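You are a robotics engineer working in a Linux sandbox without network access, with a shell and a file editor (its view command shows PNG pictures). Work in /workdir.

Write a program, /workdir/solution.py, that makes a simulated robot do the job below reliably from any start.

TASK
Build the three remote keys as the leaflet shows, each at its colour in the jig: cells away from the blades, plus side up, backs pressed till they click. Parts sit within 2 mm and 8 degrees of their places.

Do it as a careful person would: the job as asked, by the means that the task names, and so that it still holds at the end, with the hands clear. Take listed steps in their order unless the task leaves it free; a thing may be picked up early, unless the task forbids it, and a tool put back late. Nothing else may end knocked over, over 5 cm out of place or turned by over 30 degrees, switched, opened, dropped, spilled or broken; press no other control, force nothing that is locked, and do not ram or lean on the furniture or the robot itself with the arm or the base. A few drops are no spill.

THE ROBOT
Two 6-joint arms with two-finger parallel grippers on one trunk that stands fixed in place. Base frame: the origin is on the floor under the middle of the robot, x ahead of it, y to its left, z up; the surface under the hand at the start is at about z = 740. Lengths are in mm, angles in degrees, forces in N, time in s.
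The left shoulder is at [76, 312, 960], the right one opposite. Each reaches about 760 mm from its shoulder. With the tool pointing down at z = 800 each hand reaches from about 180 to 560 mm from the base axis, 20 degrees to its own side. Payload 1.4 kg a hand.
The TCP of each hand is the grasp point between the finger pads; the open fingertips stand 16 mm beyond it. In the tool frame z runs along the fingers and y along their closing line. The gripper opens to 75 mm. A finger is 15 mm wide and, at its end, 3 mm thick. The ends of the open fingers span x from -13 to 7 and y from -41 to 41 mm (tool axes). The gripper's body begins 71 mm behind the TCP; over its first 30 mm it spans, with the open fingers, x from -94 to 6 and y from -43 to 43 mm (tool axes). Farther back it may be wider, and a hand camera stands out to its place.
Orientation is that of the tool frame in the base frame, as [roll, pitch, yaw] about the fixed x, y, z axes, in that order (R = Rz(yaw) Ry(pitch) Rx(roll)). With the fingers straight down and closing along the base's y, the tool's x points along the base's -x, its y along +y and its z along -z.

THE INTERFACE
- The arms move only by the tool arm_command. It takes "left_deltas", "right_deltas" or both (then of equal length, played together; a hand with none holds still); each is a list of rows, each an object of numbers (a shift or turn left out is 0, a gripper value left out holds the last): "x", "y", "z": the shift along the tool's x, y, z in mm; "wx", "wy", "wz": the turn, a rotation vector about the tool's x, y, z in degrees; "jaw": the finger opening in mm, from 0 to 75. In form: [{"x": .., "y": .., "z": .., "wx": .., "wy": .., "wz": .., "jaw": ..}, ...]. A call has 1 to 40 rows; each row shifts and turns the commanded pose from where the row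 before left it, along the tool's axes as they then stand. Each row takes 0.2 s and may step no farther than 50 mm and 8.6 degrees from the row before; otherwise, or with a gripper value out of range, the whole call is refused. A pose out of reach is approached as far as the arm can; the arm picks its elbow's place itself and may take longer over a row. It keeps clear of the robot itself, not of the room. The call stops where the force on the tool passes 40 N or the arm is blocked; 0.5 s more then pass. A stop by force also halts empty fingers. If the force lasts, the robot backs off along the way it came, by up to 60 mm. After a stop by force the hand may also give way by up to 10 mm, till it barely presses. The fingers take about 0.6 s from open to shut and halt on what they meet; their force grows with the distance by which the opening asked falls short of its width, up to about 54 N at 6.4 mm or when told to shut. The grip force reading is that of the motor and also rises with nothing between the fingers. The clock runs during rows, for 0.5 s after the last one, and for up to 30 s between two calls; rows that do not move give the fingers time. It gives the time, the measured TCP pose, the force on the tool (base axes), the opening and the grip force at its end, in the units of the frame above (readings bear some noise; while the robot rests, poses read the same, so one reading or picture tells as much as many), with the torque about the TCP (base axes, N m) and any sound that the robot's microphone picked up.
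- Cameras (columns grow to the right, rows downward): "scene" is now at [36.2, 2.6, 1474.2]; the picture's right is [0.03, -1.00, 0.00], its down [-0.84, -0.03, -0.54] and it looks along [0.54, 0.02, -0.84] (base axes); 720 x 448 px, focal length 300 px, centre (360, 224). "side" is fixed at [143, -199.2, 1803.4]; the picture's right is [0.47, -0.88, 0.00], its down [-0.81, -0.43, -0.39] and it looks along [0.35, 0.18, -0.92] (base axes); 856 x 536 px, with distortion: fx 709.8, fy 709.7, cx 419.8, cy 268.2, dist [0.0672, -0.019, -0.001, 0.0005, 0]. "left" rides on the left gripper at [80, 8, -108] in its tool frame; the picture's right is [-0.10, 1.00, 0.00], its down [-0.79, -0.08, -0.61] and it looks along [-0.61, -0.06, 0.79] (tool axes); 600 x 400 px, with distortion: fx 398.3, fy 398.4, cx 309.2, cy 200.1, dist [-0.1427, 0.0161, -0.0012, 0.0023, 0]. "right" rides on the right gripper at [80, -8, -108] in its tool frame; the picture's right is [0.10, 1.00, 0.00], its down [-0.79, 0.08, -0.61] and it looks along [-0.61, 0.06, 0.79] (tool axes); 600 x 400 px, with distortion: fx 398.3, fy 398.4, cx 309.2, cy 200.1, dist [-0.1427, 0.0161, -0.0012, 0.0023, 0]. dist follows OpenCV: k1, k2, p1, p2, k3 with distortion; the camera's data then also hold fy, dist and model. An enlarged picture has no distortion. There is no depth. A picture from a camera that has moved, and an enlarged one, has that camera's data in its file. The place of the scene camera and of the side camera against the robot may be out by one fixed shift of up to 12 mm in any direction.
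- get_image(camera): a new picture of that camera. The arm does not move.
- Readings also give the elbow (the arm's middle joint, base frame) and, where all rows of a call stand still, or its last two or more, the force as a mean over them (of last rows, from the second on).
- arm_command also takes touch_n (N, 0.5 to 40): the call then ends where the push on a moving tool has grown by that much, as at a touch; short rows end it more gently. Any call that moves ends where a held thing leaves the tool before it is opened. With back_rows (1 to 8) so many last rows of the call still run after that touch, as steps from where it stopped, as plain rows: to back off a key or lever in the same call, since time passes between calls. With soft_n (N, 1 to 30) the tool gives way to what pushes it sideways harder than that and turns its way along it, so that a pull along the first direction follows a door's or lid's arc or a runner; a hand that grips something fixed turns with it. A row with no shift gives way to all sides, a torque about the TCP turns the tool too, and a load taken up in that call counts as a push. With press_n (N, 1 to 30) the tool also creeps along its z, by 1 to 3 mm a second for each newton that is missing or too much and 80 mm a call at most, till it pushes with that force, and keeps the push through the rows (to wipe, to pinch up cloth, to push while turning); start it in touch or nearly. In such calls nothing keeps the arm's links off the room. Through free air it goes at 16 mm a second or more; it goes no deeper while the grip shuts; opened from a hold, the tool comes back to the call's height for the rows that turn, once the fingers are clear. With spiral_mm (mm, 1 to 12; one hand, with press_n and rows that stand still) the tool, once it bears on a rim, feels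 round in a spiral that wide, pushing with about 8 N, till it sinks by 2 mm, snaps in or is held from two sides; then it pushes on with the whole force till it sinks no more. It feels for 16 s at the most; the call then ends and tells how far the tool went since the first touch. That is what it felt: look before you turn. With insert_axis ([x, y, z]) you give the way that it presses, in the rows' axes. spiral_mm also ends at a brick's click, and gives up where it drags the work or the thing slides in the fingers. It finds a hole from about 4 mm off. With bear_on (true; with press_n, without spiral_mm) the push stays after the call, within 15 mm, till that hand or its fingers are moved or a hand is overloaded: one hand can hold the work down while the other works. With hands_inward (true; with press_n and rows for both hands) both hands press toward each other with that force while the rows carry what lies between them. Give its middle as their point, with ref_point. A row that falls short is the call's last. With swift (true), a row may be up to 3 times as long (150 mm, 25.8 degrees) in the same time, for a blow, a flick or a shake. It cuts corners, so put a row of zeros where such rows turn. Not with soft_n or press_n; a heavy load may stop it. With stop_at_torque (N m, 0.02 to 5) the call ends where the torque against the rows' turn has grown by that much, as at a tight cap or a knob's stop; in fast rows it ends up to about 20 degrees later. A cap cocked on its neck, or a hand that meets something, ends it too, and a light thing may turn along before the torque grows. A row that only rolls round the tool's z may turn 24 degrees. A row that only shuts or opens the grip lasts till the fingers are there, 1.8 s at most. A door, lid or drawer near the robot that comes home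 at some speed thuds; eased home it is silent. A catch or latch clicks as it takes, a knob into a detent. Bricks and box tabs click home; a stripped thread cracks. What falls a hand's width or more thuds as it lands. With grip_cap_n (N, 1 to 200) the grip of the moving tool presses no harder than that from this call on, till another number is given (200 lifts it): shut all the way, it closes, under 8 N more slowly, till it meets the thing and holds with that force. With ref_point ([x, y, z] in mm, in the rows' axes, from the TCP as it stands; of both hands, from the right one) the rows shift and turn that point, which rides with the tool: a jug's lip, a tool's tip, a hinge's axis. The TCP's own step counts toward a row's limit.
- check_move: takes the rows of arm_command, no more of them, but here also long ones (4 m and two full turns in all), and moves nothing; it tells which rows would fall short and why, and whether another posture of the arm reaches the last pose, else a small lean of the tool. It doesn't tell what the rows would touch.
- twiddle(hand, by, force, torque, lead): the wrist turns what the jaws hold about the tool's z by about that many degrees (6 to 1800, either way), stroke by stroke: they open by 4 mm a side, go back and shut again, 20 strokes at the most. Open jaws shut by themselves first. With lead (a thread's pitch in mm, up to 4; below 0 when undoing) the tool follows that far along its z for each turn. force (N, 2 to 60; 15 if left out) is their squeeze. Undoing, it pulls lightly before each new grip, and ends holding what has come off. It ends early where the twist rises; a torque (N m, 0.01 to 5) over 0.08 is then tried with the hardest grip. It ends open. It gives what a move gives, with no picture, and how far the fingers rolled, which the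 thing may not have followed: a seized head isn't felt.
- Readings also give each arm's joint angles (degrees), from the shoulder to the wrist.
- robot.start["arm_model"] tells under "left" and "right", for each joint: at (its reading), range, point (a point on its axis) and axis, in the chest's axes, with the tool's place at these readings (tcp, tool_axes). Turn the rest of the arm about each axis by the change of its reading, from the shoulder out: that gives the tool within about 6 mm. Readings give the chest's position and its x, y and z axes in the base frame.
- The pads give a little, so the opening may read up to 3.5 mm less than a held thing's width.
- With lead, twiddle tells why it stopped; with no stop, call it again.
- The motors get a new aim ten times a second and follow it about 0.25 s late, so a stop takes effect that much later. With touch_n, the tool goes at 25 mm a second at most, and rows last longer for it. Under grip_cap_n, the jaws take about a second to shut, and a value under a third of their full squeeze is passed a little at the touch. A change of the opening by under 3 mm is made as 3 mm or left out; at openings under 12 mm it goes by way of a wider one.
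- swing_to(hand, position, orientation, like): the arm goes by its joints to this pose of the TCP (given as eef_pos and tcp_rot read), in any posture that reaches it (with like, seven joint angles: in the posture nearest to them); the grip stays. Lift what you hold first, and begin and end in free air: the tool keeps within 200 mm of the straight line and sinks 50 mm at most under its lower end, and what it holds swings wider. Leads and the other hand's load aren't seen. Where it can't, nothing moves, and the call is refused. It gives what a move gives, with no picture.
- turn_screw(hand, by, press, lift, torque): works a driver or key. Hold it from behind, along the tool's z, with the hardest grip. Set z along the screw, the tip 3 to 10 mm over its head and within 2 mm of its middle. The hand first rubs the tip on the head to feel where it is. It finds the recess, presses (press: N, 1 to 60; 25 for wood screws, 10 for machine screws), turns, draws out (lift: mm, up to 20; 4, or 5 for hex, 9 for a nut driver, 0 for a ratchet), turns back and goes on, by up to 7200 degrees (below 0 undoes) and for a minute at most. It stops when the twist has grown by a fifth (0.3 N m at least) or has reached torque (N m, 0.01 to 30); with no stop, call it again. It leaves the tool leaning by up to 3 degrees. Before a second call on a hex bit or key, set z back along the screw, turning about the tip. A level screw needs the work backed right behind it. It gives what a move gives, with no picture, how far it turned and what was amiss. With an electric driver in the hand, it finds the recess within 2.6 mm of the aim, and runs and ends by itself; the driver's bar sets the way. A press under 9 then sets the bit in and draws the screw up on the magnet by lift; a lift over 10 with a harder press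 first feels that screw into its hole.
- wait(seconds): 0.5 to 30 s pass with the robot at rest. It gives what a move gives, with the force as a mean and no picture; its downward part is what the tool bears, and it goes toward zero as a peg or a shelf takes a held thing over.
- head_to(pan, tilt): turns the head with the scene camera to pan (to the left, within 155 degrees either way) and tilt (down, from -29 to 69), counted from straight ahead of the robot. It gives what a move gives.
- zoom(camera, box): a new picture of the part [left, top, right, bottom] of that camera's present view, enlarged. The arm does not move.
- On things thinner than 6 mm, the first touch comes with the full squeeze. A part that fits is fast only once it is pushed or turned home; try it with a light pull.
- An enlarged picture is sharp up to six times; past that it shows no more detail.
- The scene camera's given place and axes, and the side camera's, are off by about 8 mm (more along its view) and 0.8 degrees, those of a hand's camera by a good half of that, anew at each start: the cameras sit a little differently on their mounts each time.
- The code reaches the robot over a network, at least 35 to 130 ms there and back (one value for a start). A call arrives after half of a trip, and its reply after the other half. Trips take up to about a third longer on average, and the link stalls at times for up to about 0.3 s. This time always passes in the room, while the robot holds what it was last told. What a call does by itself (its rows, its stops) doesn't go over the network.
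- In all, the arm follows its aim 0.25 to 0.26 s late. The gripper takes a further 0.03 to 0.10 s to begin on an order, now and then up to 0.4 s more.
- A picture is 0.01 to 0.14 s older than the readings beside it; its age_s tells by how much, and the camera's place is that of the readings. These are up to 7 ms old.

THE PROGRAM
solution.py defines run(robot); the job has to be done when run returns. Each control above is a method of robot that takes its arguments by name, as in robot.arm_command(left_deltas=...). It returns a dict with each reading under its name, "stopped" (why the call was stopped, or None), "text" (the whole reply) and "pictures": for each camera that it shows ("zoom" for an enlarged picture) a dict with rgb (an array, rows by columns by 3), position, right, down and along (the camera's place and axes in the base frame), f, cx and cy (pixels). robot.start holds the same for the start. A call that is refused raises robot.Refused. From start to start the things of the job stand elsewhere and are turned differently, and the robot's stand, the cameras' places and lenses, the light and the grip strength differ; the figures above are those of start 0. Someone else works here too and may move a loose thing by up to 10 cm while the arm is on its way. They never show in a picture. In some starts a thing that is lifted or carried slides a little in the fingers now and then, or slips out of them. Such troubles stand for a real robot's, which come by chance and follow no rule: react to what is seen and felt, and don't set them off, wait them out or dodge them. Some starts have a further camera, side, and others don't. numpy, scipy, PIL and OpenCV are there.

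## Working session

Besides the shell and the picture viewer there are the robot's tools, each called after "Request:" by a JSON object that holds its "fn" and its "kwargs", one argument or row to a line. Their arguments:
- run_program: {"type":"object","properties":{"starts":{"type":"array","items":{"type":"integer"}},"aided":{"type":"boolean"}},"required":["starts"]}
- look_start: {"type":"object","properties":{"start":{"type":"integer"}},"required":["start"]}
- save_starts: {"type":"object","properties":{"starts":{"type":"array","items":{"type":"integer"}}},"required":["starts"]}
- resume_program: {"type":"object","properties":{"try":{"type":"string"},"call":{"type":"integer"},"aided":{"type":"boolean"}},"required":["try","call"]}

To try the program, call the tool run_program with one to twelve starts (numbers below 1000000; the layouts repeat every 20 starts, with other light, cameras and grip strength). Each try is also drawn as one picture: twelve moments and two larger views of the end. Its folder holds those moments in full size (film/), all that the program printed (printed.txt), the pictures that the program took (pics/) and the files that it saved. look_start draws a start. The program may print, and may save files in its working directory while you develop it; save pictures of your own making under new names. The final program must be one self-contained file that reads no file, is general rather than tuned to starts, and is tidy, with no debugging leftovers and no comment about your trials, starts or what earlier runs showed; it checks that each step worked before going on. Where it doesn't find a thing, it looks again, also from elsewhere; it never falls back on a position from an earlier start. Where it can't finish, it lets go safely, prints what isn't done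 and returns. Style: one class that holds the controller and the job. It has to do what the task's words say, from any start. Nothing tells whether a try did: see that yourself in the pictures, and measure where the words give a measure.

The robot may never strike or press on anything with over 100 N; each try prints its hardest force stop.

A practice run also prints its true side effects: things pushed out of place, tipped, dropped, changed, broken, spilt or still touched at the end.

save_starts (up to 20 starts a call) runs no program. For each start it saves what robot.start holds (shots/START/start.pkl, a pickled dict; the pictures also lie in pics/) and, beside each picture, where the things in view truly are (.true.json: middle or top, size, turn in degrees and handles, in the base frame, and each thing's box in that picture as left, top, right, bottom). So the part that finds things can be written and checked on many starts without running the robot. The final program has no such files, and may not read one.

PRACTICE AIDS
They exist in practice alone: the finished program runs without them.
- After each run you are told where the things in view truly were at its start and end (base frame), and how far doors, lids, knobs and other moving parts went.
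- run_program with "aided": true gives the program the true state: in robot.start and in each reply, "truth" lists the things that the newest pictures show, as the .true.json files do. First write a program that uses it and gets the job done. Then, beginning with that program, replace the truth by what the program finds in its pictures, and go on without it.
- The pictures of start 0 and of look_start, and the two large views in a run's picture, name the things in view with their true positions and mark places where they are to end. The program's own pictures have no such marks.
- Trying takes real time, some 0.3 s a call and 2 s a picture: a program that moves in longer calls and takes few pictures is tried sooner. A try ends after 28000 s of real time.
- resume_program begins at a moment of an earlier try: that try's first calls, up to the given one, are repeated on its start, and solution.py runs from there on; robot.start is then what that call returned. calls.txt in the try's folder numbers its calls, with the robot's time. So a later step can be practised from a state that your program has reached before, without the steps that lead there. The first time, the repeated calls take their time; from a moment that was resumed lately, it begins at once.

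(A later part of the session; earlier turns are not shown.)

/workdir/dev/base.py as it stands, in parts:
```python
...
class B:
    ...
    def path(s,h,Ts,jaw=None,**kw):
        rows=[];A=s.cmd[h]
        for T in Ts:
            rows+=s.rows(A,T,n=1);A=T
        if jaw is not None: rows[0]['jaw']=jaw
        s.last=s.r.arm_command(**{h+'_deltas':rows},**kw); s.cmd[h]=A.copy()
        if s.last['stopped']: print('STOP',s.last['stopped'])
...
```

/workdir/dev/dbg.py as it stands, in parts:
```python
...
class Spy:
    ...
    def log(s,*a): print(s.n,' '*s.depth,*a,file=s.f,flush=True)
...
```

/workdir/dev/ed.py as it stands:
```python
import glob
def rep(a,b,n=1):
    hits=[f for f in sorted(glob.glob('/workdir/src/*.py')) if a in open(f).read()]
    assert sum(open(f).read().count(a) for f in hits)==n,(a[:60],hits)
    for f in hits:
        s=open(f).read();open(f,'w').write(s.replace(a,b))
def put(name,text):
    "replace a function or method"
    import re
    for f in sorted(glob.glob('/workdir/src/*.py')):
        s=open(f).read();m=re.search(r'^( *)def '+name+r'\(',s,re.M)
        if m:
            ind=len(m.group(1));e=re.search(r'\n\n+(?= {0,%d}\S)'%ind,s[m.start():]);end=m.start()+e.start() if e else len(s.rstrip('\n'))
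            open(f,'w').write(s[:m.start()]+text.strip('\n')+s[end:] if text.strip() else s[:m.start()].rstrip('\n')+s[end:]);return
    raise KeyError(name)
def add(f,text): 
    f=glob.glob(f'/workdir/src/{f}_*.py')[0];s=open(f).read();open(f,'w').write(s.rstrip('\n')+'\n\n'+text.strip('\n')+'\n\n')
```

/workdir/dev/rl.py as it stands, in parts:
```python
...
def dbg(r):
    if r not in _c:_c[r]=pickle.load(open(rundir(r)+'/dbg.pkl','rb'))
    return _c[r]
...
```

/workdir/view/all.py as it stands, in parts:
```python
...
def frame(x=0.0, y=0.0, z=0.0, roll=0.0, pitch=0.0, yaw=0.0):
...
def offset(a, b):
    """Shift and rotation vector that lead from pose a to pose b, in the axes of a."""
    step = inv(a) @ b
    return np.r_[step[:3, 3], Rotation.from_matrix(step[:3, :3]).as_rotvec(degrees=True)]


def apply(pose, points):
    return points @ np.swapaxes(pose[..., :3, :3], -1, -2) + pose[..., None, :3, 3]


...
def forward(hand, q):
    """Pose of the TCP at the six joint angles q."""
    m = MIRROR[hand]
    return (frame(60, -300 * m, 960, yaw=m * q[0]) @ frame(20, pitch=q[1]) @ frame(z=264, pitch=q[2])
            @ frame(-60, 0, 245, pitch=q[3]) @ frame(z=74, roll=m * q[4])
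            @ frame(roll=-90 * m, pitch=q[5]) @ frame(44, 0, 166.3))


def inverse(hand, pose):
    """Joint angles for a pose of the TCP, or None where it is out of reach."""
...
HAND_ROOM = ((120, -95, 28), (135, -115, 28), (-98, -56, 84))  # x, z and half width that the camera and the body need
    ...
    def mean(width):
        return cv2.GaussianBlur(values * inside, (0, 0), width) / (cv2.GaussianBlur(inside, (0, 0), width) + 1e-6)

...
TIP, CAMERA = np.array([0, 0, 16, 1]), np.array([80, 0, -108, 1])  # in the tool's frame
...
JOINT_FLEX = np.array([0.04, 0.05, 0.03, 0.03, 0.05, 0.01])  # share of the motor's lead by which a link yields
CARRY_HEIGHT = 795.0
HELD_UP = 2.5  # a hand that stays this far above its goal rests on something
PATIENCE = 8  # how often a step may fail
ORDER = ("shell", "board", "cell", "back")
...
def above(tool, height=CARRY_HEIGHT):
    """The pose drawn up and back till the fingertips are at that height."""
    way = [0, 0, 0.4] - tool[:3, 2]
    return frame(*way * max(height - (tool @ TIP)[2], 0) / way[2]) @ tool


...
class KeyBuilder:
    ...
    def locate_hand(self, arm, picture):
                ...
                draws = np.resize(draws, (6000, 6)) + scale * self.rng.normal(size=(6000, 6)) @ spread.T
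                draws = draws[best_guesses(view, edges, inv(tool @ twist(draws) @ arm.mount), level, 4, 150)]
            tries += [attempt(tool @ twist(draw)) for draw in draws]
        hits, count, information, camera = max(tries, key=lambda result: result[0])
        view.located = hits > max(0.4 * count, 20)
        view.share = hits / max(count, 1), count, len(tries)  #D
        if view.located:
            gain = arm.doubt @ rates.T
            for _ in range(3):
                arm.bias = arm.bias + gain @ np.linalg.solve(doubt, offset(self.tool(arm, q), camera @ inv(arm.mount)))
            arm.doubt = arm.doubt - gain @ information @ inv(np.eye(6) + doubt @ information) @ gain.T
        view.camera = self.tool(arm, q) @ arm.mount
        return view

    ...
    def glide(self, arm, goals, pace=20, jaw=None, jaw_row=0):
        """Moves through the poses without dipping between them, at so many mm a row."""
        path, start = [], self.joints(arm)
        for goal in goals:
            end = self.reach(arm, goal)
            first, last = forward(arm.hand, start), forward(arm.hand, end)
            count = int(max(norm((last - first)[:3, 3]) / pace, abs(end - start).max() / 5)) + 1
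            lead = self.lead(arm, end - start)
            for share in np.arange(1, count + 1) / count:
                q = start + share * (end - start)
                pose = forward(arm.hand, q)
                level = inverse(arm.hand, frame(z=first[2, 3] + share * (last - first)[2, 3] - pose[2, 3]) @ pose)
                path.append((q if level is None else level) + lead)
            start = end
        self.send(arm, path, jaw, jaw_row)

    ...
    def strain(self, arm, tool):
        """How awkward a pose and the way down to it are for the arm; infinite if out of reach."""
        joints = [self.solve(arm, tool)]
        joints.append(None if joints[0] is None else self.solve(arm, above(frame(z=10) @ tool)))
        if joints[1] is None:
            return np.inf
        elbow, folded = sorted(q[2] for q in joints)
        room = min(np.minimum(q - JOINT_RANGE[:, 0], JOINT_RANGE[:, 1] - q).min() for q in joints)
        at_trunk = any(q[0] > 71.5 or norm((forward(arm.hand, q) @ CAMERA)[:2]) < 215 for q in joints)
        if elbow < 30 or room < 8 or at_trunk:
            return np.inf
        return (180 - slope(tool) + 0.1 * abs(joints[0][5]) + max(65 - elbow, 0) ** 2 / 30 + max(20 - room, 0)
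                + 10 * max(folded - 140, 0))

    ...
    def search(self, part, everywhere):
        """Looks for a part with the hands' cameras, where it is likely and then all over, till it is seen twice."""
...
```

```bash
cd /workdir && cat > dev/_b.py <<'E'
import re,glob,sys,numpy as np
for pat in sys.argv[1:]:
    A=[];P=[];T=[]
    for f in glob.glob(f'runs/{pat}_*/log.txt'):
        L=open(f).read().split('\n');last=None;ctx=None;first=None
        for l in L:
            if 'PICK' in l: ctx=[]
            m=re.search(r'servo (\d+) left \[(.*?)\]',l)
            if m:
                last=[int(m[1]),*map(float,m[2].split())]
                if ctx is not None: ctx.append(last[0])
            if ' jaw ' in l and ctx: P.append(sum(ctx));ctx=None
            m=re.search(r'tucked (\S+) \[(.*?)\]',l)
            if m: A.append(last+[float(m[1]),*map(float,m[2].split())])
    A=np.array(A)
    print(pat,len(A),'zleft',np.percentile(A[:,3],[10,50,90]).round(1),'calls',A[:,0].mean().round(2),'pull',A[:,7].mean().round(2),'over',(np.abs(A[:,8:10]).max(1)>3.3).sum(),'z',np.percentile(A[:,10],[10,50,90]).round(1),'pick calls',np.mean(P).round(1),np.median(P))
E
python3 dev/_b.py 05[0-9] 063 064 065 071 073; dev/lg 073_start245 569 700 | cut -c1-200 | grep -v "INK"; sed -n 578,590p runs/073_start245/calls.txt
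```

```text
05[0-9] 142 zleft [-0.9  0.5  1.2] calls 1.86 pull 1.4 over 1 z [0.3 1.  1.9] pick calls 9.6 5.0
063 117 zleft [-1.1  0.2  1.2] calls 1.72 pull 1.41 over 10 z [0.2 1.1 1.9] pick calls 6.9 5.0
064 116 zleft [-1.   0.1  1.1] calls 1.85 pull 1.47 over 4 z [0.5 1.1 1.9] pick calls 7.8 6.0
065 72 zleft [-1.   0.1  1.2] calls 1.97 pull 1.44 over 2 z [0.3 1.  1.9] pick calls 8.2 5.0
071 72 zleft [-1.2  0.2  1.1] calls 1.76 pull 1.36 over 1 z [0.4 1.1 1.8] pick calls 10.0 6.0
073 113 zleft [-0.9  0.2  1.1] calls 1.76 pull 1.49 over 3 z [0.2 1.1 1.8] pick calls 8.2 5.0
569 look r cam 0.61/486/2 jump 1.1 0.7 held 0.68 [-6.8 -0.1 -15.6 -2.0 44.5 -0.5] at [309.5 -34.5 792.4 0 0.5 -32.4]
570 servo 1 left [-0.2 -0.2 0.1 0.2 0.1 0.1] F [-0.8 0.5 1.8]
571 look r cam 0.48/577/2 jump 1.2 0.2 held 0.85 [-6.9 -0.5 -15.4 -3.1 44.4 -2.2] at [331.2 -43.4 752.0 0.4 0 -33.9]
577 servo 6 left [-0.4 -0.2 1.4 -0.4 0 0.6] F [0.7 4.4 3.9]
577 LET_GO right 8
578 jaw 46.0 46.2 0.1
589 TROUBLE set_down the arm has fallen short
589 TROUBLE fit_part the arm has fallen short
589 RECOVER
589 SURVEY
599 FIT_PART back white
599 plan 40 right turn 0 tool [329.9 -43.6 760.2 0 -10.0 -31.9] w 38 0.2s
599 PICK back7 
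599 plan 40 right turn 0 tool [329.9 -43.6 760.2 0 -10.0 -31.9] w 38 0.2s
601 look r cam 0.77/537/1 jump 0.4 0.3 back 0.98 [332.1 -42.5 740.0 0 0 -30.7]F
603 look r cam 0.76/430/1 jump 0.2 0.1 back 0.97 [332.1 -42.4 740.0 0 0 -30.8]F
610 servo 7 left [0.6 1.5 1.9 0.3 0.2 0.1] F [1.0 1.4 0.7]
611 look r cam 0.78/311/1 jump 0.8 0.2 back 0.96 [332.0 -42.4 740.0 0 0 -30.8]F
615 servo 4 left [-0.6 0.6 0.4 0.1 0 -0.2] F [-4.8 -2.2 0.9]
616 look r cam 0.75/235/1 jump 0.9 0.2 back 0.81 [332.1 -42.6 740.0 0 0 -30.7]F
617 servo 1 left [-0.3 1.2 0.4 0.2 0 -0.0] F [-2.5 -1.8 1.3]
618 look r cam 0.78/238/1 jump 0.2 0 back 0.81 [332.2 -42.6 740.0 0 0 -30.7]F
618 servo 0 left [-0.5 1.1 0.3 0.2 0 0.0] F [-2.5 -1.8 1.3]
619 jaw 34.5 37.3 21.0
621 look r cam 0.77/472/1 jump 0.4 0.2 held 0.84 [-1.5 0 -20.6 -0.1 9.8 0.1] at [333.6 -35.1 796.2 0.7 -0.2 -30.9]
622 INSERT right white 0
623 look r cam 0.84/606/1 jump 1.0 0.3 held 0.85 [-1.5 0 -20.5 -0.1 9.8 0.1] at [466.0 -42.2 800.3 0.6 -0.6 -2.7]
625 look r cam 0.84/576/1 jump 0.4 0.1 held 0.89 [-1.6 0 -20.5 -0.1 9.8 0.0] at [466.8 -43.6 772.2 0 0.3 -2.8]
625 SNAP_ON right white 0
625 TUCK_IN right white 0
637 servo 12 left [2.4 1.5 2.7 0.3 -0.4 -0.1] F [3.4 2.7 -0.6]
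638 look r cam 0.83/570/1 jump 0.8 0.1 held 0.88 [-1.6 0 -20.5 -0.1 10.0 0.0] at [468.1 -44.4 766.6 2.0 -0.9 -2.7]
650 servo 12 left [3.3 2.0 4.4 0.3 -0.3 -0.1] F [2.7 1.7 0.5]
651 look r cam 0.82/575/1 jump 0.3 0 held 0.87 [-1.6 0 -20.5 -0.2 10.0 -0.0] at [469.4 -43.5 769.3 2.1 -1.2 -2.7]
663 servo 12 left [3.5 2.5 3.0 0.4 -0.5 0.1] F [3.1 1.5 -0.4]
664 look r cam 0.83/569/1 jump 0.1 0 held 0.88 [-1.6 0 -20.5 -0.2 10.0 -0.0] at [469.5 -42.9 767.7 2.2 -1.4 -2.5]
676 servo 12 left [2.3 1.2 3.0 0.2 -0.2 -0.1] F [-2.4 -1.3 -0.7]
677 look r cam 0.80/574/1 jump 0.4 0.1 held 0.88 [-1.6 0 -20.5 -0.2 10.1 -0.0] at [468.2 -43.9 767.8 2.0 -1.1 -2.5]
678 servo 1 left [1.0 0.8 0.9 -0.1 0.3 0.0] F [-1.8 -0.8 2.3]
679 look r cam 0.80/568/1 jump 0.3 0 held 0.89 [-1.5 0 -20.5 -0.2 10.2 0.0] at [467.1 -44.5 762.1 1.7 -0.5 -2.4]
683 tucked 1.7 [-0.5 -1.0 1.7]
685 jaw 30.0 37.0 50.0
686 push 8 [-7.5 -4.7 6.0]
687 push 11 [-1.4 -1.8 7.0]
688 push 14 [-4.1 -2.1 10.6]
689 SOUND heard: snap ['stopped', 'text', 'time', 'chest position', 'chest axes', 'head pan, tilt', 'heard', 'truth', 'pictures']
689 pressed 17 [-7.1 -4.6 13.4]
691 look r cam 0.80/552/1 jump 1.3 0.1 held 0.73 [-1.5 0 -20.4 -0.1 9.1 0.0] at [466.7 -45.6 759.1 -0.5 0.5 -2.9]
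691 LET_GO right 12
692 jaw 50.0 49.9 0.1
695 look r cam 0.86/516/1 jump 1.0 0.1
695 SEATED? shell [1.6 1.1 -1.3 -0.4 0.8] flat [0.8 0.5 -0.2] 0.82 0.87
695 FIT_PART back blue
695 plan 21 right turn 0 tool [525.0 -293.6 768.9 0 -5.0 -2.6] w 38 0.1s
695 PICK back8 
695 plan 21 right turn 0 tool [525.0 -293.6 768.9 0 -5.0 -2.6] w 38 0.1s
697 look r cam 0.93/132/1 jump 1.0 0.4 back 0.91 [525.7 -293.5 749.0 0 0 -2.4]F
699 look r cam 0.93/122/1 jump 0.7 0.2 back 0.92 [525.9 -293.5 749.0 0 0 -2.6]F
578 630.7 s arm_command
579 633.3 s arm_command
580 634.9 s arm_command
581 635.7 s arm_command
582 636.5 s swing_to
583 637.2 s arm_command
584 638.1 s swing_to
585 638.8 s arm_command
586 639.7 s swing_to
587 643.9 s arm_command
588 643.9 s get_image
589 644.0 s zoom
590 644.1 s zoom
```

```bash
cd /workdir/dev && export OMP_NUM_THREADS=1 && cat > _a.py <<'E'
from rl import *
r='073_start245';D=dbg(r)
for c in D['calls']:
    n,rd=c[0],c[1]
    if 568<=n<=587 and 'left_eef_pos' in rd and n not in range(572,577): print(n,np.array(rd['right_eef_pos']),np.array(rd['right_tcp_rot']),np.array(rd['right_ft_force']), np.array(rd['right_joint angles']), c[2]['right'],(rd.get('stopped') or '')[:100], rd.get('text','')[:400].split('\n')[0])
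E
python3 _a.py; grep -n "class Robot\|class Wrap\|Refused" dbg.py
```

```text
568 [319.7 -12.  818.1] [169.4  46.3 138.8] [ 2.6  5.7 -1.6] [ 61.7  31.9   0.  107.5  38.9 137.2  97.7] [ 62.35  31.68 106.64  39.68 137.77  98.59]  time: 620.2
570 [342.2 -23.4 777. ] [169.5  46.8 138.3] [-0.8  0.5  1.8] [ 58.   37.6   0.  110.   27.5 137.5  93. ] [ 57.95  38.68 110.05  27.52 138.11  93.01]  time: 623.3
577 [340.3 -22.4 766.6] [170.6  47.1 141.2] [0.7 4.4 3.9] [ 58.3  38.7   0.  111.2  24.  137.5  90.4] [ 58.61  39.43 111.83  23.09 137.39  90.67]  time: 629.4
578 [341.3 -20.  767.1] [169.4  47.2 140.3] [0.5 2.5 1.4] [ 58.5  38.7   0.  111.2  23.4 137.7  90.6] [ 58.61  39.43 111.83  23.09 137.39  90.67]  time: 630.7
579 [319.6  -6.6 818.2] [168.   46.6 139.4] [ 0.1  2.5 -2.6] [ 62.3  31.6   0.  108.5  36.2 137.7  96.1] [ 62.67  30.78 107.41  37.16 138.    96.4 ]  time: 633.3
580 [312.2 -24.2 809.5] [-174.    38.6  161.6] [-0.3  0.5 -1.4] [ 58.5  31.5   0.  107.2  38.4 128.9  78. ] [ 43.98  33.11 100.48  44.46  92.65   3.53]  time: 634.9
581 [312.2 -24.2 809.5] [-174.    38.6  161.6] [-0.4 -0.3 -0.7] [ 58.5  31.5   0.  107.2  38.4 128.9  78. ] [ 43.98  33.11 100.48  44.46  92.65   3.53]  time: 635.7
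583 [312.2 -24.2 809.5] [-174.    38.6  161.6] [-1.3 -1.3 -1.9] [ 58.5  31.5   0.  107.2  38.4 128.9  78. ] [ 58.5   31.56 107.23  38.39 128.89  78.  ]  time: 636.5
584 [312.2 -24.2 809.5] [-174.    38.6  161.6] [-0.8 -0.2 -0.6] [ 58.5  31.5   0.  107.2  38.4 128.9  78. ] [ 58.5   31.56 107.23  38.39 128.89  78.  ]  time: 637.2
586 [312.2 -24.2 809.5] [-174.    38.6  161.6] [-1.  -0.4 -0.3] [ 58.5  31.5   0.  107.2  38.4 128.9  78. ] [ 58.5   31.56 107.23  38.39 128.89  78.  ]  time: 638.1
587 [312.2 -24.2 809.5] [-174.    38.6  161.6] [-1.2 -1.4 -1.4] [ 58.5  31.5   0.  107.2  38.4 128.9  78. ] [ 58.5   31.56 107.23  38.39 128.89  78.  ]  time: 638.8
15:    def __init__(s,r): s.r=r;s.start=r.start;s.Refused=r.Refused;s.n=globals().get('N0',0);s.pic=None;s.truth=None;s.calls=[];s.f=open('log.txt','w');s.depth=0
```

```bash
cd /workdir/dev && export OMP_NUM_THREADS=1 && cat > _a.py <<'E'
from rl import *
r='073_start245';D=dbg(r)
for c in D['calls']:
    n,rd=c[0],c[1]
    if n in (580,581,590): print(n,rd.get('text'),c[2]);print()
E
python3 _a.py; cd ..; grep -l "fallen short" runs/*/log.txt | head -20; grep -h "Refused\|refus" runs/*/log.txt | cut -c1-250 | sort | uniq -c | sort -rn | head
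```

```text
580 time: 634.9
left_eef_pos: [271.9, 430.2, 964.6]
left_tcp_rot: [-178.0, 2.2, -148.2]
left_ft_force: [3.0, 1.8, 0.8]
left_wrist_torque: [0.09, -0.01, -0.03]
left_opening: 27.6
left_gripper_force: 0.2
left_joint angles: [-32.7, 2.5, 0.0, 105.2, 70.1, 88.0, -0.9]
left_elbow: [86.9, 317.0, 1224.0]
right_eef_pos: [312.2, -24.2, 809.5]
right_tcp_rot: [-174.0, 38.6, 161.6]
right_ft_force: [-0.3, 0.5, -1.4]
right_wrist_torque: [-0.03, -0.07, -0.02]
right_opening: 75.0
right_gripper_force: 0.1
right_joint angles: [58.5, 31.5, 0.0, 107.2, 38.4, 128.9, 78.0]
right_elbow: [143.1, -165.1, 1184.9]
right hand out of reach, approached as far as the arm can: row 5 (row 5: the arm would meet the robot's body; short by 4.0 mm and 5.0 degrees)
right joints allow a turn about the tool's z of: [40.0, 0.0]
chest position: [0.0, -0.1, 960.2]
chest axes: [[1.0, 0.0, 0.0], [0.0, 1.0, 0.0], [0.0, 0.0, 1.0]]
head pan, tilt: [0.1, 57.0] {'right': array([ 43.98,  33.11, 100.48,  44.46,  92.65,   3.53]), 'left': array([-33.19,   1.8 , 105.99,  70.63,  87.39,  -0.71])}

581 time: 635.7
left_eef_pos: [271.9, 430.2, 964.6]
left_tcp_rot: [-178.0, 2.2, -148.2]
left_ft_force: [2.5, 0.3, 1.5]
left_wrist_torque: [0.05, 0.02, -0.05]
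left_opening: 27.6
left_gripper_force: 0.1
left_joint angles: [-32.7, 2.5, 0.0, 105.2, 70.1, 88.0, -0.9]
left_elbow: [86.9, 317.0, 1224.0]
right_eef_pos: [312.2, -24.2, 809.5]
right_tcp_rot: [-174.0, 38.6, 161.6]
right_ft_force: [-0.4, -0.3, -0.7]
right_wrist_torque: [0.04, -0.04, -0.01]
right_opening: 75.0
right_gripper_force: 0.0
right_joint angles: [58.5, 31.5, 0.0, 107.2, 38.4, 128.9, 78.0]
right_elbow: [143.1, -165.1, 1184.9]
right hand out of reach, approached as far as the arm can: row 1 (row 1: the arm would meet the robot's body; short by 9.0 mm and 0.0 degrees)
right joints allow a turn about the tool's z of: [40.0, 0.0]
chest position: [0.0, -0.1, 960.2]
chest axes: [[1.0, 0.0, 0.0], [0.0, 1.0, 0.0], [0.0, 0.0, 1.0]]
head pan, tilt: [0.1, 57.0] {'right': array([ 43.98,  33.11, 100.48,  44.46,  92.65,   3.53]), 'left': array([-33.19,   1.8 , 105.99,  70.63,  87.39,  -0.71])}

590 time: 643.9
left_eef_pos: [272.4, 430.3, 964.3]
left_tcp_rot: [-178.1, 2.2, -148.3]
left_ft_force: [-0.8, 0.4, -0.1]
left_wrist_torque: [0.02, 0.01, -0.01]
left_opening: 27.6
left_gripper_force: 0.1
left_joint angles: [-32.6, 2.6, 0.0, 105.2, 70.0, 88.1, -0.9]
left_elbow: [86.9, 317.0, 1224.0]
right_eef_pos: [265.2, -423.5, 964.1]
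right_tcp_rot: [-176.2, 2.3, 147.2]
right_ft_force: [4.5, -1.1, 0.8]
right_wrist_torque: [-0.09, 0.02, -0.06]
right_opening: 75.0
right_gripper_force: 0.1
right_joint angles: [-29.0, 0.6, 0.0, 107.3, 70.0, 93.9, 3.8]
right_elbow: [80.0, -310.9, 1224.1]
right joints allow a turn about the tool's z of: [120.0, -130.0]
chest position: [0.0, -0.1, 960.2]
chest axes: [[1.0, 0.0, 0.0], [0.0, 1.0, 0.0], [0.0, 0.0, 1.0]]
head pan, tilt: [0.1, 57.0] {'right': array([-29.54,  -0.82, 108.82,  69.4 ,  93.6 ,   3.38]), 'left': array([-32.68,   2.6 , 105.17,  69.97,  88.09,  -0.9 ])}

runs/065_start189/log.txt
runs/073_start245/log.txt
```

```bash
cd /workdir/dev && export OMP_NUM_THREADS=1 && cat > _a.py <<'E'
from rl import *
for q in ([62.67,30.78,107.41,37.16,138,96.4],[58.5,31.5,107.2,38.4,128.9,78],[57.5,31.5,107.,38.8,126,73],[53,32,104,41,115,50],[43.98,33.11,100.48,44.46,92.65,3.53]):
    T=forward('right',np.array(q));print(q,(T@CAMERA)[:3],norm((T@CAMERA)[:2]),'wrist',(T@[-44,0,-166,1])[:3]);print(apply(T,np.array([(x,y,z) for x,z,s in HAND_ROOM for y in (-s,s)])).round())
r='065_start189';D=dbg(r)
for c in D['calls']:
    n,rd=c[0],c[1]
    if 'out of reach' in rd.get('text',''): print(n,[l for l in rd['text'].split('\n') if 'reach' in l or 'joint a' in l],c[2])
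E
python3 _a.py; grep -n "trunk" -r /workdir/dev/*.py /workdir/*.md 2>/dev/null | grep -v final_v | head
```

```text
[62.67, 30.78, 107.41, 37.16, 138, 96.4] [205.91  67.56 841.41] 216.70611130183298 wrist [229.69  27.86 970.24]
[[ 180.   59.  799.]
 [ 209.  106.  808.]
 [ 158.   71.  802.]
 [ 187.  118.  811.]
 [ 289. -100.  922.]
 [ 376.   41.  950.]]
[58.5, 31.5, 107.2, 38.4, 128.9, 78] [193.01  27.64 844.05] 194.98063390858013 wrist [252.69  14.08 966.5 ]
[[ 160.    8.  811.]
 [ 181.   60.  807.]
 [ 138.   17.  817.]
 [ 159.   69.  813.]
 [ 322. -109.  921.]
 [ 385.   46.  908.]]
[57.5, 31.5, 107.0, 38.8, 126, 73] [189.6  18.2 849. ] 190.46710823801786 wrist [258.26  10.88 967.2 ]
[[ 156.   -4.  819.]
 [ 173.   48.  812.]
 [ 133.    4.  827.]
 [ 151.   57.  819.]
 [ 331. -110.  920.]
 [ 385.   48.  899.]]
[53, 32, 104, 41, 115, 50] [192.91 -21.52 878.4 ] 194.10387476412242 wrist [287.07   1.12 975.16]
[[ 160.  -55.  859.]
 [ 161.   -0.  846.]
 [ 139.  -52.  872.]
 [ 139.    3.  859.]
 [ 377. -100.  914.]
 [ 378.   63.  875.]]
[43.98, 33.11, 100.48, 44.46, 92.65, 3.53] [ 246.44 -113.23  918.94] 271.2063293927543 wrist [337.45 -32.28 981.41]
[[ 235. -161.  906.]
 [ 199. -118.  903.]
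 [ 222. -170.  925.]
 [ 186. -128.  923.]
 [ 439.  -62.  877.]
 [ 330.   66.  870.]]
658 ['left_joint angles: [-31.3, -0.6, 0.0, 110.1, 72.1, 91.6, -4.0]', 'right_joint angles: [44.6, 7.7, 0.0, 145.6, -3.8, 121.5, 40.8]', "right hand out of reach, approached as far as the arm can: row 22 (row 22: the arm would meet the robot's body; short by 7.0 mm and 1.0 degrees)"] {'right': array([ 45.61,   5.2 , 147.76,  -4.47, 121.4 ,  40.89]), 'left': array([-31.37,  -1.19, 110.45,  72.79,  91.21,  -3.37])}
659 ['left_joint angles: [-31.3, -0.6, 0.0, 110.1, 72.1, 91.6, -4.0]', 'right_joint angles: [44.7, 7.4, 0.0, 145.6, -3.8, 121.5, 40.8]', "right hand out of reach, approached as far as the arm can: row 1 (row 1: the arm would meet the robot's body; short by 8.0 mm and 0.0 degrees)"] {'right': array([ 45.61,   5.2 , 147.76,  -4.47, 121.4 ,  40.89]), 'left': array([-31.37,  -1.19, 110.45,  72.79,  91.21,  -3.37])}
662 ['left_joint angles: [-31.1, -0.5, 0.0, 110.1, 72.0, 91.7, -4.0]', 'right_joint angles: [45.6, 8.5, 0.0, 145.5, -5.4, 119.6, 37.2]', "right hand out of reach, approached as far as the arm can: row 2 (row 2: the arm would meet the robot's body; short by 14.0 mm and 5.0 degrees)"] {'right': array([ 48.34,  10.98, 143.79, -10.34, 114.12,  28.34]), 'left': array([-31.29,  -0.59, 110.12,  72.1 ,  91.59,  -4.  ])}
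663 ['left_joint angles: [-31.2, -0.5, 0.0, 110.1, 72.0, 91.7, -4.1]', 'right_joint angles: [45.6, 8.5, 0.0, 145.5, -5.4, 119.6, 37.2]', "right hand out of reach, approached as far as the arm can: row 1 (row 1: the arm would meet the robot's body; short by 9.0 mm and 0.0 degrees)"] {'right': array([ 48.34,  10.98, 143.79, -10.34, 114.12,  28.34]), 'left': array([-31.29,  -0.59, 110.12,  72.1 ,  91.59,  -4.  ])}
666 ['left_joint angles: [-31.2, -0.5, 0.0, 110.1, 72.0, 91.7, -4.1]', 'right_joint angles: [45.6, 8.5, 0.0, 145.5, -5.4, 119.6, 37.2]', "right hand out of reach, approached as far as the arm can: row 1 (row 1: the arm would meet the robot's body; short by 9.0 mm and 0.0 degrees)"] {'right': array([ 45.61,   8.5 , 145.53,  -5.38, 119.6 ,  37.2 ]), 'left': array([-31.17,  -0.5 , 110.08,  71.98,  91.68,  -4.09])}
669 ['left_joint angles: [-31.2, -0.5, 0.0, 110.1, 72.0, 91.7, -4.1]', 'right_joint angles: [45.6, 8.5, 0.0, 145.5, -5.4, 119.6, 37.2]', "right hand out of reach, approached as far as the arm can: row 1 (row 1: the arm would meet the robot's body; short by 9.0 mm and 0.0 degrees)"] {'right': array([ 45.61,   8.5 , 145.53,  -5.38, 119.6 ,  37.2 ]), 'left': array([-31.2 ,  -0.5 , 110.07,  71.98,  91.7 ,  -4.1 ])}
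```

```bash
cd /workdir/dev && cat > _e.py <<'E'
from ed import *
rep('''        for _ in range(3):
            pose = forward(arm.hand, arm.motors)
            step = offset(pose, above(pose, (pose @ TIP)[2] + 40))[:3] / 5
''','''        for outward in (0, 45, 45):
            pose = forward(arm.hand, arm.motors)
            step = offset(pose, frame(outward) @ above(pose, (pose @ TIP)[2] + 40))[:3] / 5
''')
rep('''        """Moves through the poses without dipping between them, at so many mm a row."""''','''        """Moves through the poses, at so many mm a row, without dipping or swinging the camera at the trunk."""''')
rep('''                level = inverse(arm.hand, frame(z=first[2, 3] + share * (last - first)[2, 3] - pose[2, 3]) @ pose)
                path.append((q if level is None else level) + lead)
''','''                outward = max(TRUNK_ROOM - 5 - norm((pose @ CAMERA)[:2]), 0)
                upward = first[2, 3] + share * (last - first)[2, 3] - pose[2, 3]
                clear = inverse(arm.hand, frame(outward, 0, upward) @ pose)
                path.append((q if clear is None else clear) + lead)
''')
rep('''@ CAMERA)[:2]) < 215 for q''','''@ CAMERA)[:2]) < TRUNK_ROOM for q''')
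rep('''CARRY_HEIGHT = 795.0
''','''CARRY_HEIGHT = 795.0
TRUNK_ROOM = 215.0  # how far a hand's camera keeps from the trunk's axis
''')
E
python3 _e.py; cd ..;  dev/lg 073_start243 144 292 | cut -c1-200 | grep -v "INK"
```

```text
144 FIT_PART board red
144 plan 83 right turn 0 tool [460.8 -192.6 775.6 0 -30.0 60.2] w 24.8 0.7s
144 plan 82 right turn 0 tool [453.8 -129.0 775.6 0 -30.0 60.1] w 24.8 0.8s
144 plan 84 right turn 0 tool [467.8 -256.1 775.6 0 -30.0 60.1] w 24.8 0.9s
144 PICK board4 
144 plan 82 right turn 0 tool [453.8 -129.0 775.6 0 -30.0 60.1] w 24.8 1.4s
146 look r cam 0.82/721/1 jump 2.0 0.9 board 0.81 [471.1 -123.2 755.0 0 0 6.3]F
148 look r cam 0.82/708/1 jump 1.1 0.2 board 0.74 [471.0 -123.2 755.0 0 0 6.5]F
149 servo 1 left [-1.0 -0.9 -0.2 -0.3 0.4 0.0] F [-0.6 -0.9 1.7]
150 look r cam 0.81/650/1 jump 0.4 0.1 board 0.67 [471.0 -123.2 755.0 0 0 6.4]F
151 servo 1 left [1.1 -0.3 0.6 0 -0.2 -0.1] F [1.3 0 1.1]
152 look r cam 0.79/614/1 jump 0.6 0.2 board 0.63 [471.0 -123.2 755.0 0 0 6.4]F
152 servo 0 left [0.6 -0.2 0.1 -0.1 -0.1 -0.0] F [1.3 0 1.1]
153 jaw 19.3 23.7 34.3
155 look r cam 0.85/655/1 jump 1.3 0.2 held 0.63 [1.5 -12.1 -24.7 -25.0 17.2 -57.8] at [466.6 -131.0 789.1 -0.2 -0.2 6.6]
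156 INSERT right red 0
157 look r cam 0.91/449/1 jump 2.5 0.2 held 0.62 [1.5 -12.2 -24.7 -24.8 17.2 -57.6] at [457.4 121.4 792.6 -0.3 -0.3 6.4]
159 look r cam 0.87/423/1 jump 0.8 0.1 held 0.62 [1.5 -12.2 -24.7 -24.7 17.3 -57.5] at [463.2 131.9 767.8 0.1 -0.2 6.5]
159 TUCK_IN right red 0
167 servo 8 left [-0.7 -0.2 -1.3 0.1 0 0.0] F [-3.9 -3.8 0.4]
168 look r cam 0.87/438/1 jump 1.3 0.1 held 0.56 [1.4 -12.1 -24.8 -25.0 18.0 -57.7] at [461.3 134.5 760.1 2.4 -0.6 6.5]
170 servo 2 left [0.2 -0.1 -0.8 0.2 -0.1 0.1] F [-1.3 -1.7 -0.7]
171 look r cam 0.87/433/1 jump 0.4 0.1 held 0.62 [1.4 -12.0 -24.9 -25.2 18.2 -57.6] at [463.7 134.9 760.9 2.6 -1.4 6.5]
171 servo 0 left [0.4 0.3 -0.6 0 -0.1 0.2] F [-1.3 -1.7 -0.7]
172 servo 1 left [0.3 -0.3 0.3 0.3 -0.6 0.1] F [-2.4 -1.5 -0.5]
173 look r cam 0.87/441/1 jump 0.3 0.1 held 0.67 [4.4 -10.9 -24.7 -18.6 17.0 -49.9] at [463.8 137.3 760.0 6.8 -6.3 12.5]
180 tucked 2.9 [-3.3 -4.4 3.8]
181 LET_GO right 2
182 jaw 26.8 26.3 0.0
185 look r cam 0.90/629/1 jump 1.1 0.1
185 SEATED? board [2.5 -3.2 -1.5 -0.6 10.6] flat [1.0 -1.1 3.4] 0.38 0.78
185 NUDGE right board4 red True 6
188 look r cam 0.80/541/1 jump 0.5 0.0
191 servo 3 left [-0.1 0.5 -0.2 0.3 -0.3 0.1] F [3.0 3.5 2.6]
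200 rubbed [-7.4 9.6 3.3]
204 look r cam 0.88/704/1 jump 0.6 0.1
204 SEATED? board [1.4 -4.4 -0.4 -1.2 9.8] flat [0.1 -0.8 1.1] 0.33 0.77
204 NUDGE right board4 red True 6
207 look r cam 0.84/539/1 jump 0.7 0.1
212 servo 5 left [0.6 -0.3 0.1 0.2 -0.1 -0.0] F [0.7 1.2 -0.3]
220 rubbed [-4.3 7.8 3.8]
224 look r cam 0.89/664/1 jump 0.9 0.1
224 SEATED? board [0.7 -4.3 0.1 -0.8 10.2] flat [0.6 -1.0 3.2] 0.38 0.81
224 NUDGE right board4 red True 6
227 look r cam 0.83/529/1 jump 0.8 0.1
228 servo 1 left [-1.2 0.1 0.6 0 0.1 -0.0] F [-1.4 -0.2 0.3]
239 rubbed [-6.7 11.5 3.1]
243 look r cam 0.91/654/1 jump 0.4 0.0
243 SEATED? board [2.6 -1.0 -1.8 -0.8 9.2] flat [0.2 -3.4 -1.6] 0.35 0.83
243 NUDGE right board4 red True 6
246 look r cam 0.81/531/1 jump 0.4 0.1
248 servo 2 left [0 0.7 1.0 0.1 -0.2 -0.1] F [0.4 1.1 1.3]
256 rubbed [-1.5 5.8 4.0]
260 look r cam 0.88/680/1 jump 0.4 0.1
260 SEATED? board [1.0 -1.6 -0.4 -1.3 9.3] flat [0.2 -2.7 -0.7] 0.37 0.81
260 TROUBLE fit_part the board of the red key doesn't go home
260 RECOVER
260 SURVEY
270 FIT_PART board red
270 plan 83 right turn 0 tool [460.8 -192.6 775.6 0 -30.0 60.2] w 24.8 0.7s
270 plan 84 right turn 0 tool [467.8 -256.1 775.6 0 -30.0 60.1] w 24.8 0.8s
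272 look l cam 0.83/445/1 jump 0.5 0.3
272 SEATED? board [-0.2 -3.4 0.5 0.1 8.3] flat [0.0 -2.7 1.0] 0.60 0.91
272 NUDGE left board4 red True 6
275 look l cam 0.89/743/1 jump 0.4 0.0
282 servo 7 left [-0.7 -0.2 0 0 -0.1 -0.2] F [4.7 -0.7 -0.5]
288 rubbed [0.5 5.9 3.5]
292 look l cam 0.89/471/1 jump 0.7 0.1
292 SEATED? board [-0.4 1.0 0.5 -0.1 0.2] flat [0 0.8 -0.2] 0.77 0.78
292 FIT_PART board white
292 plan 58 right turn 0 tool [461.8 -190.9 775.9 0 -20.0 60.2] w 24.8 1.7s
292 plan 59 right turn 0 tool [468.8 -254.4 775.9 0 -20.0 60.1] w 24.8 0.7s
292 PICK board3 
292 plan 58 right turn 0 tool [461.8 -190.9 775.9 0 -20.0 60.2] w 24.8 1.7s
```

```bash
cd /workdir;  dev/lg 073_start253 170 322 | cut -c1-200 | grep -v "INK"; dev/lg 073_start246 138 156 | cut -c1-200 | grep -v "INK"
```

```text
170 FIT_PART board red
170 plan 29 right turn 0 tool [472.2 -325.2 775.1 0 0 -62.7] w 24.8 0.6s
170 plan 29 right turn 0 tool [471.6 -261.2 775.1 0 0 -62.7] w 24.8 0.6s
170 plan 28 right turn 0 tool [472.7 -389.2 775.1 0 0 -62.7] w 24.8 0.8s
170 PICK board5 
170 plan 28 right turn 0 tool [472.7 -389.2 775.1 0 0 -62.7] w 24.8 1.8s
172 look r cam 0.93/295/1 jump 1.2 0.6 board 0.92 [487.8 -389.0 755.0 0 0 0.5]F
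174 look r cam 0.92/288/1 jump 0.5 0.2 board 0.88 [487.8 -389.0 755.0 0 0 0.4]F
175 servo 1 left [0.8 -0.5 1.6 0.1 -0.3 0.2] F [1.1 -0.4 0.4]
176 look r cam 0.90/283/1 jump 0.7 0.1 board 0.83 [487.8 -389.1 755.0 0 0 0.4]F
177 servo 1 left [0.2 0.7 -0.1 0.3 -0.1 0.1] F [1.8 -0.6 1.3]
178 look r cam 0.87/267/1 jump 0.6 0.1 board 0.71 [487.8 -389.1 755.0 0 0 0.4]F
178 servo 0 left [-0.2 0.3 -0.1 0.2 0 0.0] F [1.8 -0.6 1.3]
179 jaw 19.3 23.8 36.0
181 look r cam 0.97/170/1 jump 0.9 0.2 held 0.73 [7.2 13.3 -20.0 -0.2 0 63.0] at [488.8 -389.4 791.7 -0.2 -0.5 0.4]
182 INSERT right red 0
183 look r cam 0.90/492/1 jump 0.8 0.2 held 0.78 [7.1 13.4 -20.0 -0.2 0 63.0] at [503.8 -3.9 795.3 0.1 0 0.7]
185 look r cam 0.84/392/1 jump 0.1 0.1 held 0.75 [7.2 13.4 -20.0 -0.1 0 63.0] at [503.8 -4.0 767.8 0.2 0.1 0.5]
185 TUCK_IN right red 0
188 servo 3 left [0 -0.2 -0.2 -0.3 0.1 -0.1] F [4.8 2.6 -1.5]
189 look r cam 0.81/360/1 jump 0.8 0.1 held 0.71 [7.2 13.4 -19.9 -0.1 -0.1 63.1] at [504.3 -3.1 761.3 2.3 -1.3 0.4]
189 servo 0 left [-0.4 0.5 -0.2 -0.3 0 -0.1] F [4.8 2.6 -1.5]
191 servo 2 left [0.6 -0.6 0.6 -0.2 0 0.0] F [2.9 2.7 -0.7]
192 look r cam 0.77/373/1 jump 0.6 0.1 held 0.73 [7.2 13.6 -19.9 -0.3 0 64.1] at [505.1 -4.2 758.2 2.2 -1.2 1.6]
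199 tucked 2.9 [-0.2 -2.6 2.7]
200 LET_GO right 2
201 jaw 26.8 26.5 0.0
204 look r cam 0.80/610/1 jump 0.5 0.5
204 SEATED? board [2.6 6.3 2.6 -3.6 8.5] flat [3.5 1.9 0.2] 0.22 0.92
204 TROUBLE fit_part the board of the red key doesn't go home
204 RECOVER
204 SURVEY
214 FIT_PART board red
214 plan 28 right turn 0 tool [472.2 -325.2 775.1 0 0 -62.7] w 24.8 0.9s
214 plan 29 right turn 0 tool [471.6 -261.2 775.1 0 0 -62.7] w 24.8 0.6s
214 plan 42 right turn 0 tool [491.3 -0.3 777.6 3.7 7.7 -65.9] w 24.8 1.1s
214 PICK board5 
214 plan 106 right turn None tool [491.0 0.2 778.1 3.7 2.7 -66.2] w 24.8 1.1s
216 look r cam 0.72/550/1 jump 1.0 0.6 board 0.87 [505.7 0.4 758.0 8.3 0.4 -2.8]
218 look r cam 0.73/468/1 jump 0.6 0.1 board 0.82 [505.5 0.6 758.3 8.3 0.5 -2.8]
219 servo 1 left [1.3 0.5 0.5 0.2 -0.6 -0.1] F [-6.4 -3.1 1.2]
220 look r cam 0.70/448/1 jump 0.6 0.1 board 0.80 [505.5 0.6 758.3 8.3 0.5 -2.8]
222 servo 2 left [0.3 0 -0.1 0 -0.3 -0.2] F [4.9 1.2 3.9]
223 look r cam 0.68/419/2 jump 0.5 0.1 board 0.71 [505.6 0.6 758.3 8.3 0.5 -2.8]
223 servo 0 left [0.0 -0.6 0 -0.1 -0.2 -0.2] F [4.9 1.2 3.9]
224 jaw 19.3 23.8 35.3
226 look r cam 0.73/438/1 jump 1.2 0.1 held 0.70 [5.0 13.5 -21.1 4.4 2.5 63.5] at [503.2 -0.5 789.9 8.3 0.5 -2.6]
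226 SET_DOWN right 
228 look r cam 0.64/356/2 jump 0.7 0.2 held 0.68 [5.0 13.5 -21.1 4.5 2.5 63.7] at [366.6 1.9 793.9 0.6 0.1 15.7]
229 servo 1 left [-3.3 -1.3 -2.9 0 0.5 -0.0] F [-0.9 1.0 1.9]
230 look r cam 0.56/194/2 jump 0.5 0.3 held 0.68 [5.0 13.5 -21.1 4.5 2.4 63.8] at [366.0 -2.0 749.1 0.3 0.7 15.5]
231 servo 1 left [-2.3 -0.4 -0.5 0 0.7 -0.0] F [-0.4 -0.4 2.2]
231 LET_GO right 8
232 jaw 32.8 32.8 0.0
235 look r cam 0.96/205/1 jump 1.0 0.3 board 0.95 [367.5 -0.1 740.0 0 0 15.8]F
235 PICK board3 
235 plan 28 right turn 0 tool [472.2 -325.2 775.1 0 0 -62.7] w 24.8 0.7s
237 look r cam 0.94/355/1 jump 0.6 0.4 board 0.95 [487.3 -325.1 755.0 0 0 0.5]F
239 look r cam 0.90/366/1 jump 0.3 0.2 board 0.85 [487.3 -325.0 755.0 0 0 0.4]F
240 servo 1 left [-0.4 -1.3 -1.9 -0.2 0.1 0.0] F [-5.5 2.4 1.7]
241 look r cam 0.88/354/1 jump 1.1 0.2 board 0.80 [487.3 -325.1 755.0 0 0 0.4]F
243 servo 2 left [-0.2 -0.1 -0.4 -0.1 0.2 -0.1] F [3.4 -0.1 -1.8]
244 look r cam 0.85/337/1 jump 0.5 0.1 board 0.73 [487.3 -325.0 755.0 0 0 0.4]F
244 servo 0 left [-0.1 -0.3 0 -0.1 0.1 -0.1] F [3.4 -0.1 -1.8]
245 jaw 19.3 23.8 35.6
247 look r cam 0.93/245/1 jump 0.4 0.1 held 0.75 [6.5 13.4 -20.1 0.1 0 63.2] at [487.2 -325.2 791.2 -0.1 -0.2 0.5]
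248 INSERT right red 0
249 look r cam 0.75/489/1 jump 0.7 0.2 held 0.76 [6.5 13.4 -20.1 0 0.0 63.2] at [501.8 -5.3 793.4 0.1 0 0.8]
249 TROUBLE insert the shell of the red key has left its place
249 TROUBLE fit_part the shell of the red key has left its place
249 RECOVER
249 SET_DOWN right 
251 look r cam 0.88/228/1 jump 0.7 0.1 held 0.71 [6.5 13.4 -20.1 0.1 0.1 63.2] at [367.0 98.6 793.2 0.5 -0.1 15.9]
252 servo 1 left [-3.4 -2.0 -2.3 -0.2 0.4 0.2] F [-1.4 -1.1 1.4]
253 look r cam 0.57/43/2 jump 0.2 0.1 held 0.69 [6.5 13.4 -20.1 0.2 0.1 63.3] at [365.4 96.8 749.8 -0.1 0.5 15.8]
254 servo 1 left [-2.3 -1.9 0 -0.2 0.4 0.3] F [-3.6 -4.5 3.0]
254 LET_GO right 8
255 jaw 32.8 32.8 0.0
259 look l cam 0.79/208/1 jump 0.6 0.2 board 0.88 [368.3 99.0 740.0 0 0.0 15.7]F
259 SURVEY
269 FIT_PART shell red
269 plan 66 right turn 0 tool [506.3 -8.8 771.5 -7.5 -20.2 2.7] w 38 0.2s
269 PICK shell0 
269 plan 66 right turn 0 tool [506.3 -8.8 771.5 -7.5 -20.2 2.7] w 38 0.2s
271 look r cam 0.90/472/1 jump 0.1 0.2 shell 0.96 [504.3 -11.1 753.8 -7.1 -0.2 0.2]
273 look r cam 0.89/584/1 jump 0.6 0.1 shell 0.91 [504.4 -11.1 753.8 -7.1 -0.2 0.1]
274 servo 1 left [0.2 0.9 -0.8 0.1 -0.1 -0.0] F [-5.6 -4.1 1.4]
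275 look r cam 0.90/554/1 jump 0.8 0.1 shell 0.93 [504.3 -11.1 753.8 -7.1 -0.2 0.2]
276 servo 1 left [-0.9 -0.7 -0.3 0 0 -0.1] F [0.0 0.5 2.4]
277 look r cam 0.90/552/1 jump 0.6 0.1 shell 0.93 [504.4 -11.1 753.8 -7.1 -0.2 0.2]
289 servo 12 left [0.3 0.1 -1.2 0.1 -0.1 0.0] F [-2.5 -1.8 -0.6]
290 look r cam 0.91/545/1 jump 0.3 0 shell 0.94 [504.4 -11.1 753.9 -7.0 -0.2 0.2]
290 servo 0 left [0.4 0.1 -1.0 0.1 -0.1 -0.0] F [-2.5 -1.8 -0.6]
291 jaw 34.5 37.1 17.4
293 look r cam 0.90/467/1 jump 0.3 0.1 held 0.93 [-7.6 0 -17.3 0 20.1 0.1] at [496.9 -8.5 790.2 -6.8 -0.3 0.3]
294 INSERT right red 0
295 look r cam 0.92/439/1 jump 0.6 0.2 held 0.93 [-7.6 0 -17.3 0 20.1 0.1] at [495.8 -5.7 798.5 -0.2 -0.2 0.4]
297 look r cam 0.88/403/1 jump 0.2 0.1 held 0.90 [-7.6 0 -17.3 0 20.1 0.1] at [500.9 -8.3 760.6 -0.6 0.6 0.3]
297 TUCK_IN right red 0
299 servo 2 left [-0.7 -0.3 -0.2 0 -0.2 -0.1] F [-2.9 -1.0 1.8]
300 look r cam 0.89/374/1 jump 0.5 0.1 held 0.91 [-7.6 0 -17.2 0 20.2 0.1] at [505.0 -4.8 758.5 2.6 -1.5 0.4]
300 servo 0 left [-0.4 -0.7 0 0 -0.2 -0.1] F [-2.9 -1.0 1.8]
302 servo 2 left [-1.2 -0.4 -1.3 -0.1 0 -0.0] F [0.6 0.5 0.0]
303 look r cam 0.88/378/1 jump 0.4 0.1 held 0.86 [-7.6 0 -17.2 0 20.2 0.1] at [504.2 -4.3 753.4 2.5 -1.2 0.5]
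305 tucked 0.9 [-0.6 -0.9 0.6]
306 LET_GO right 12
307 jaw 50.0 50.1 0.1
310 look r cam 0.94/570/1 jump 0.2 0.2
310 SEATED? shell [-0.4 -0.4 -0.3 -0.1 0.2] flat [-0.6 -0.5 -0.0] 0.99 1.00
310 SURVEY
320 FIT_PART board white
320 plan 20 right turn 0 tool [353.9 95.0 760.1 0 0.0 -38.3] w 24.8 0.9s
320 plan 17 right turn 0 tool [471.6 -261.2 775.1 0 0 -53.7] w 24.8 0.5s
320 plan 16 right turn 0 tool [353.0 -4.2 760.1 0 0 105.8] w 24.8 1.0s
320 PICK board5 
320 plan 16 right turn 0 tool [353.0 -4.2 760.1 0 0 105.8] w 24.8 1.5s
322 look r cam 0.94/233/1 jump 1.0 0.1 board 0.95 [367.6 -0.3 740.0 0 0 15.9]F
138 FIT_PART board red
138 plan 56 right turn 0 tool [449.2 -258.3 775.9 0 -15.0 46.1] w 24.8 0.7s
138 plan 56 right turn 0 tool [457.1 -203.1 775.9 0 -15.0 53.0] w 24.8 1.0s
138 plan 58 right turn 0 tool [447.8 -326.8 775.9 0 -15.0 57.0] w 24.8 1.0s
138 PICK board4 
138 plan 56 right turn 0 tool [457.1 -203.1 775.9 0 -15.0 53.0] w 24.8 0.8s
140 look r cam 0.88/542/1 jump 2.4 1.3 board 0.88 [473.5 -201.7 755.0 0 0 -0.8]F
142 look r cam 0.85/622/1 jump 0.5 0.1 board 0.79 [473.5 -201.7 755.0 0 0 -0.7]F
144 servo 2 left [-1.0 -0.1 -1.2 -0.1 0.2 -0.0] F [-2.9 -1.7 -0.1]
145 look r cam 0.85/575/1 jump 0.5 0.1 board 0.74 [473.4 -201.8 755.0 0 0 -0.7]F
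147 servo 2 left [0.4 0.6 -0.4 0.1 -0.4 0.1] F [0.7 0.1 1.8]
148 look r cam 0.83/528/1 jump 0.3 0 board 0.68 [473.5 -201.8 755.0 0 0 -0.7]F
148 servo 0 left [0.3 0.4 -0.7 0 -0.3 0.1] F [0.7 0.1 1.8]
149 jaw 19.3 23.9 31.5
151 look r cam 0.89/556/1 jump 1.1 0.1 held 0.65 [4.9 -12.2 -22.3 -12.1 9.1 -55.4] at [470.8 -202.8 791.5 0.3 -0.1 -0.9]
152 INSERT right red 0
153 look r cam 0.86/384/2 jump 4.8 0.6 held 0.68 [4.8 -12.2 -22.3 -11.9 9.0 -55.7] at [456.4 50.9 794.0 -0.3 -0.1 2.9]
155 look r cam 0.87/340/1 jump 0.5 0.1 held 0.67 [4.8 -12.3 -22.3 -11.9 9.0 -55.9] at [463.7 58.4 768.5 0.1 -0.1 2.9]
155 TUCK_IN right red 0
```

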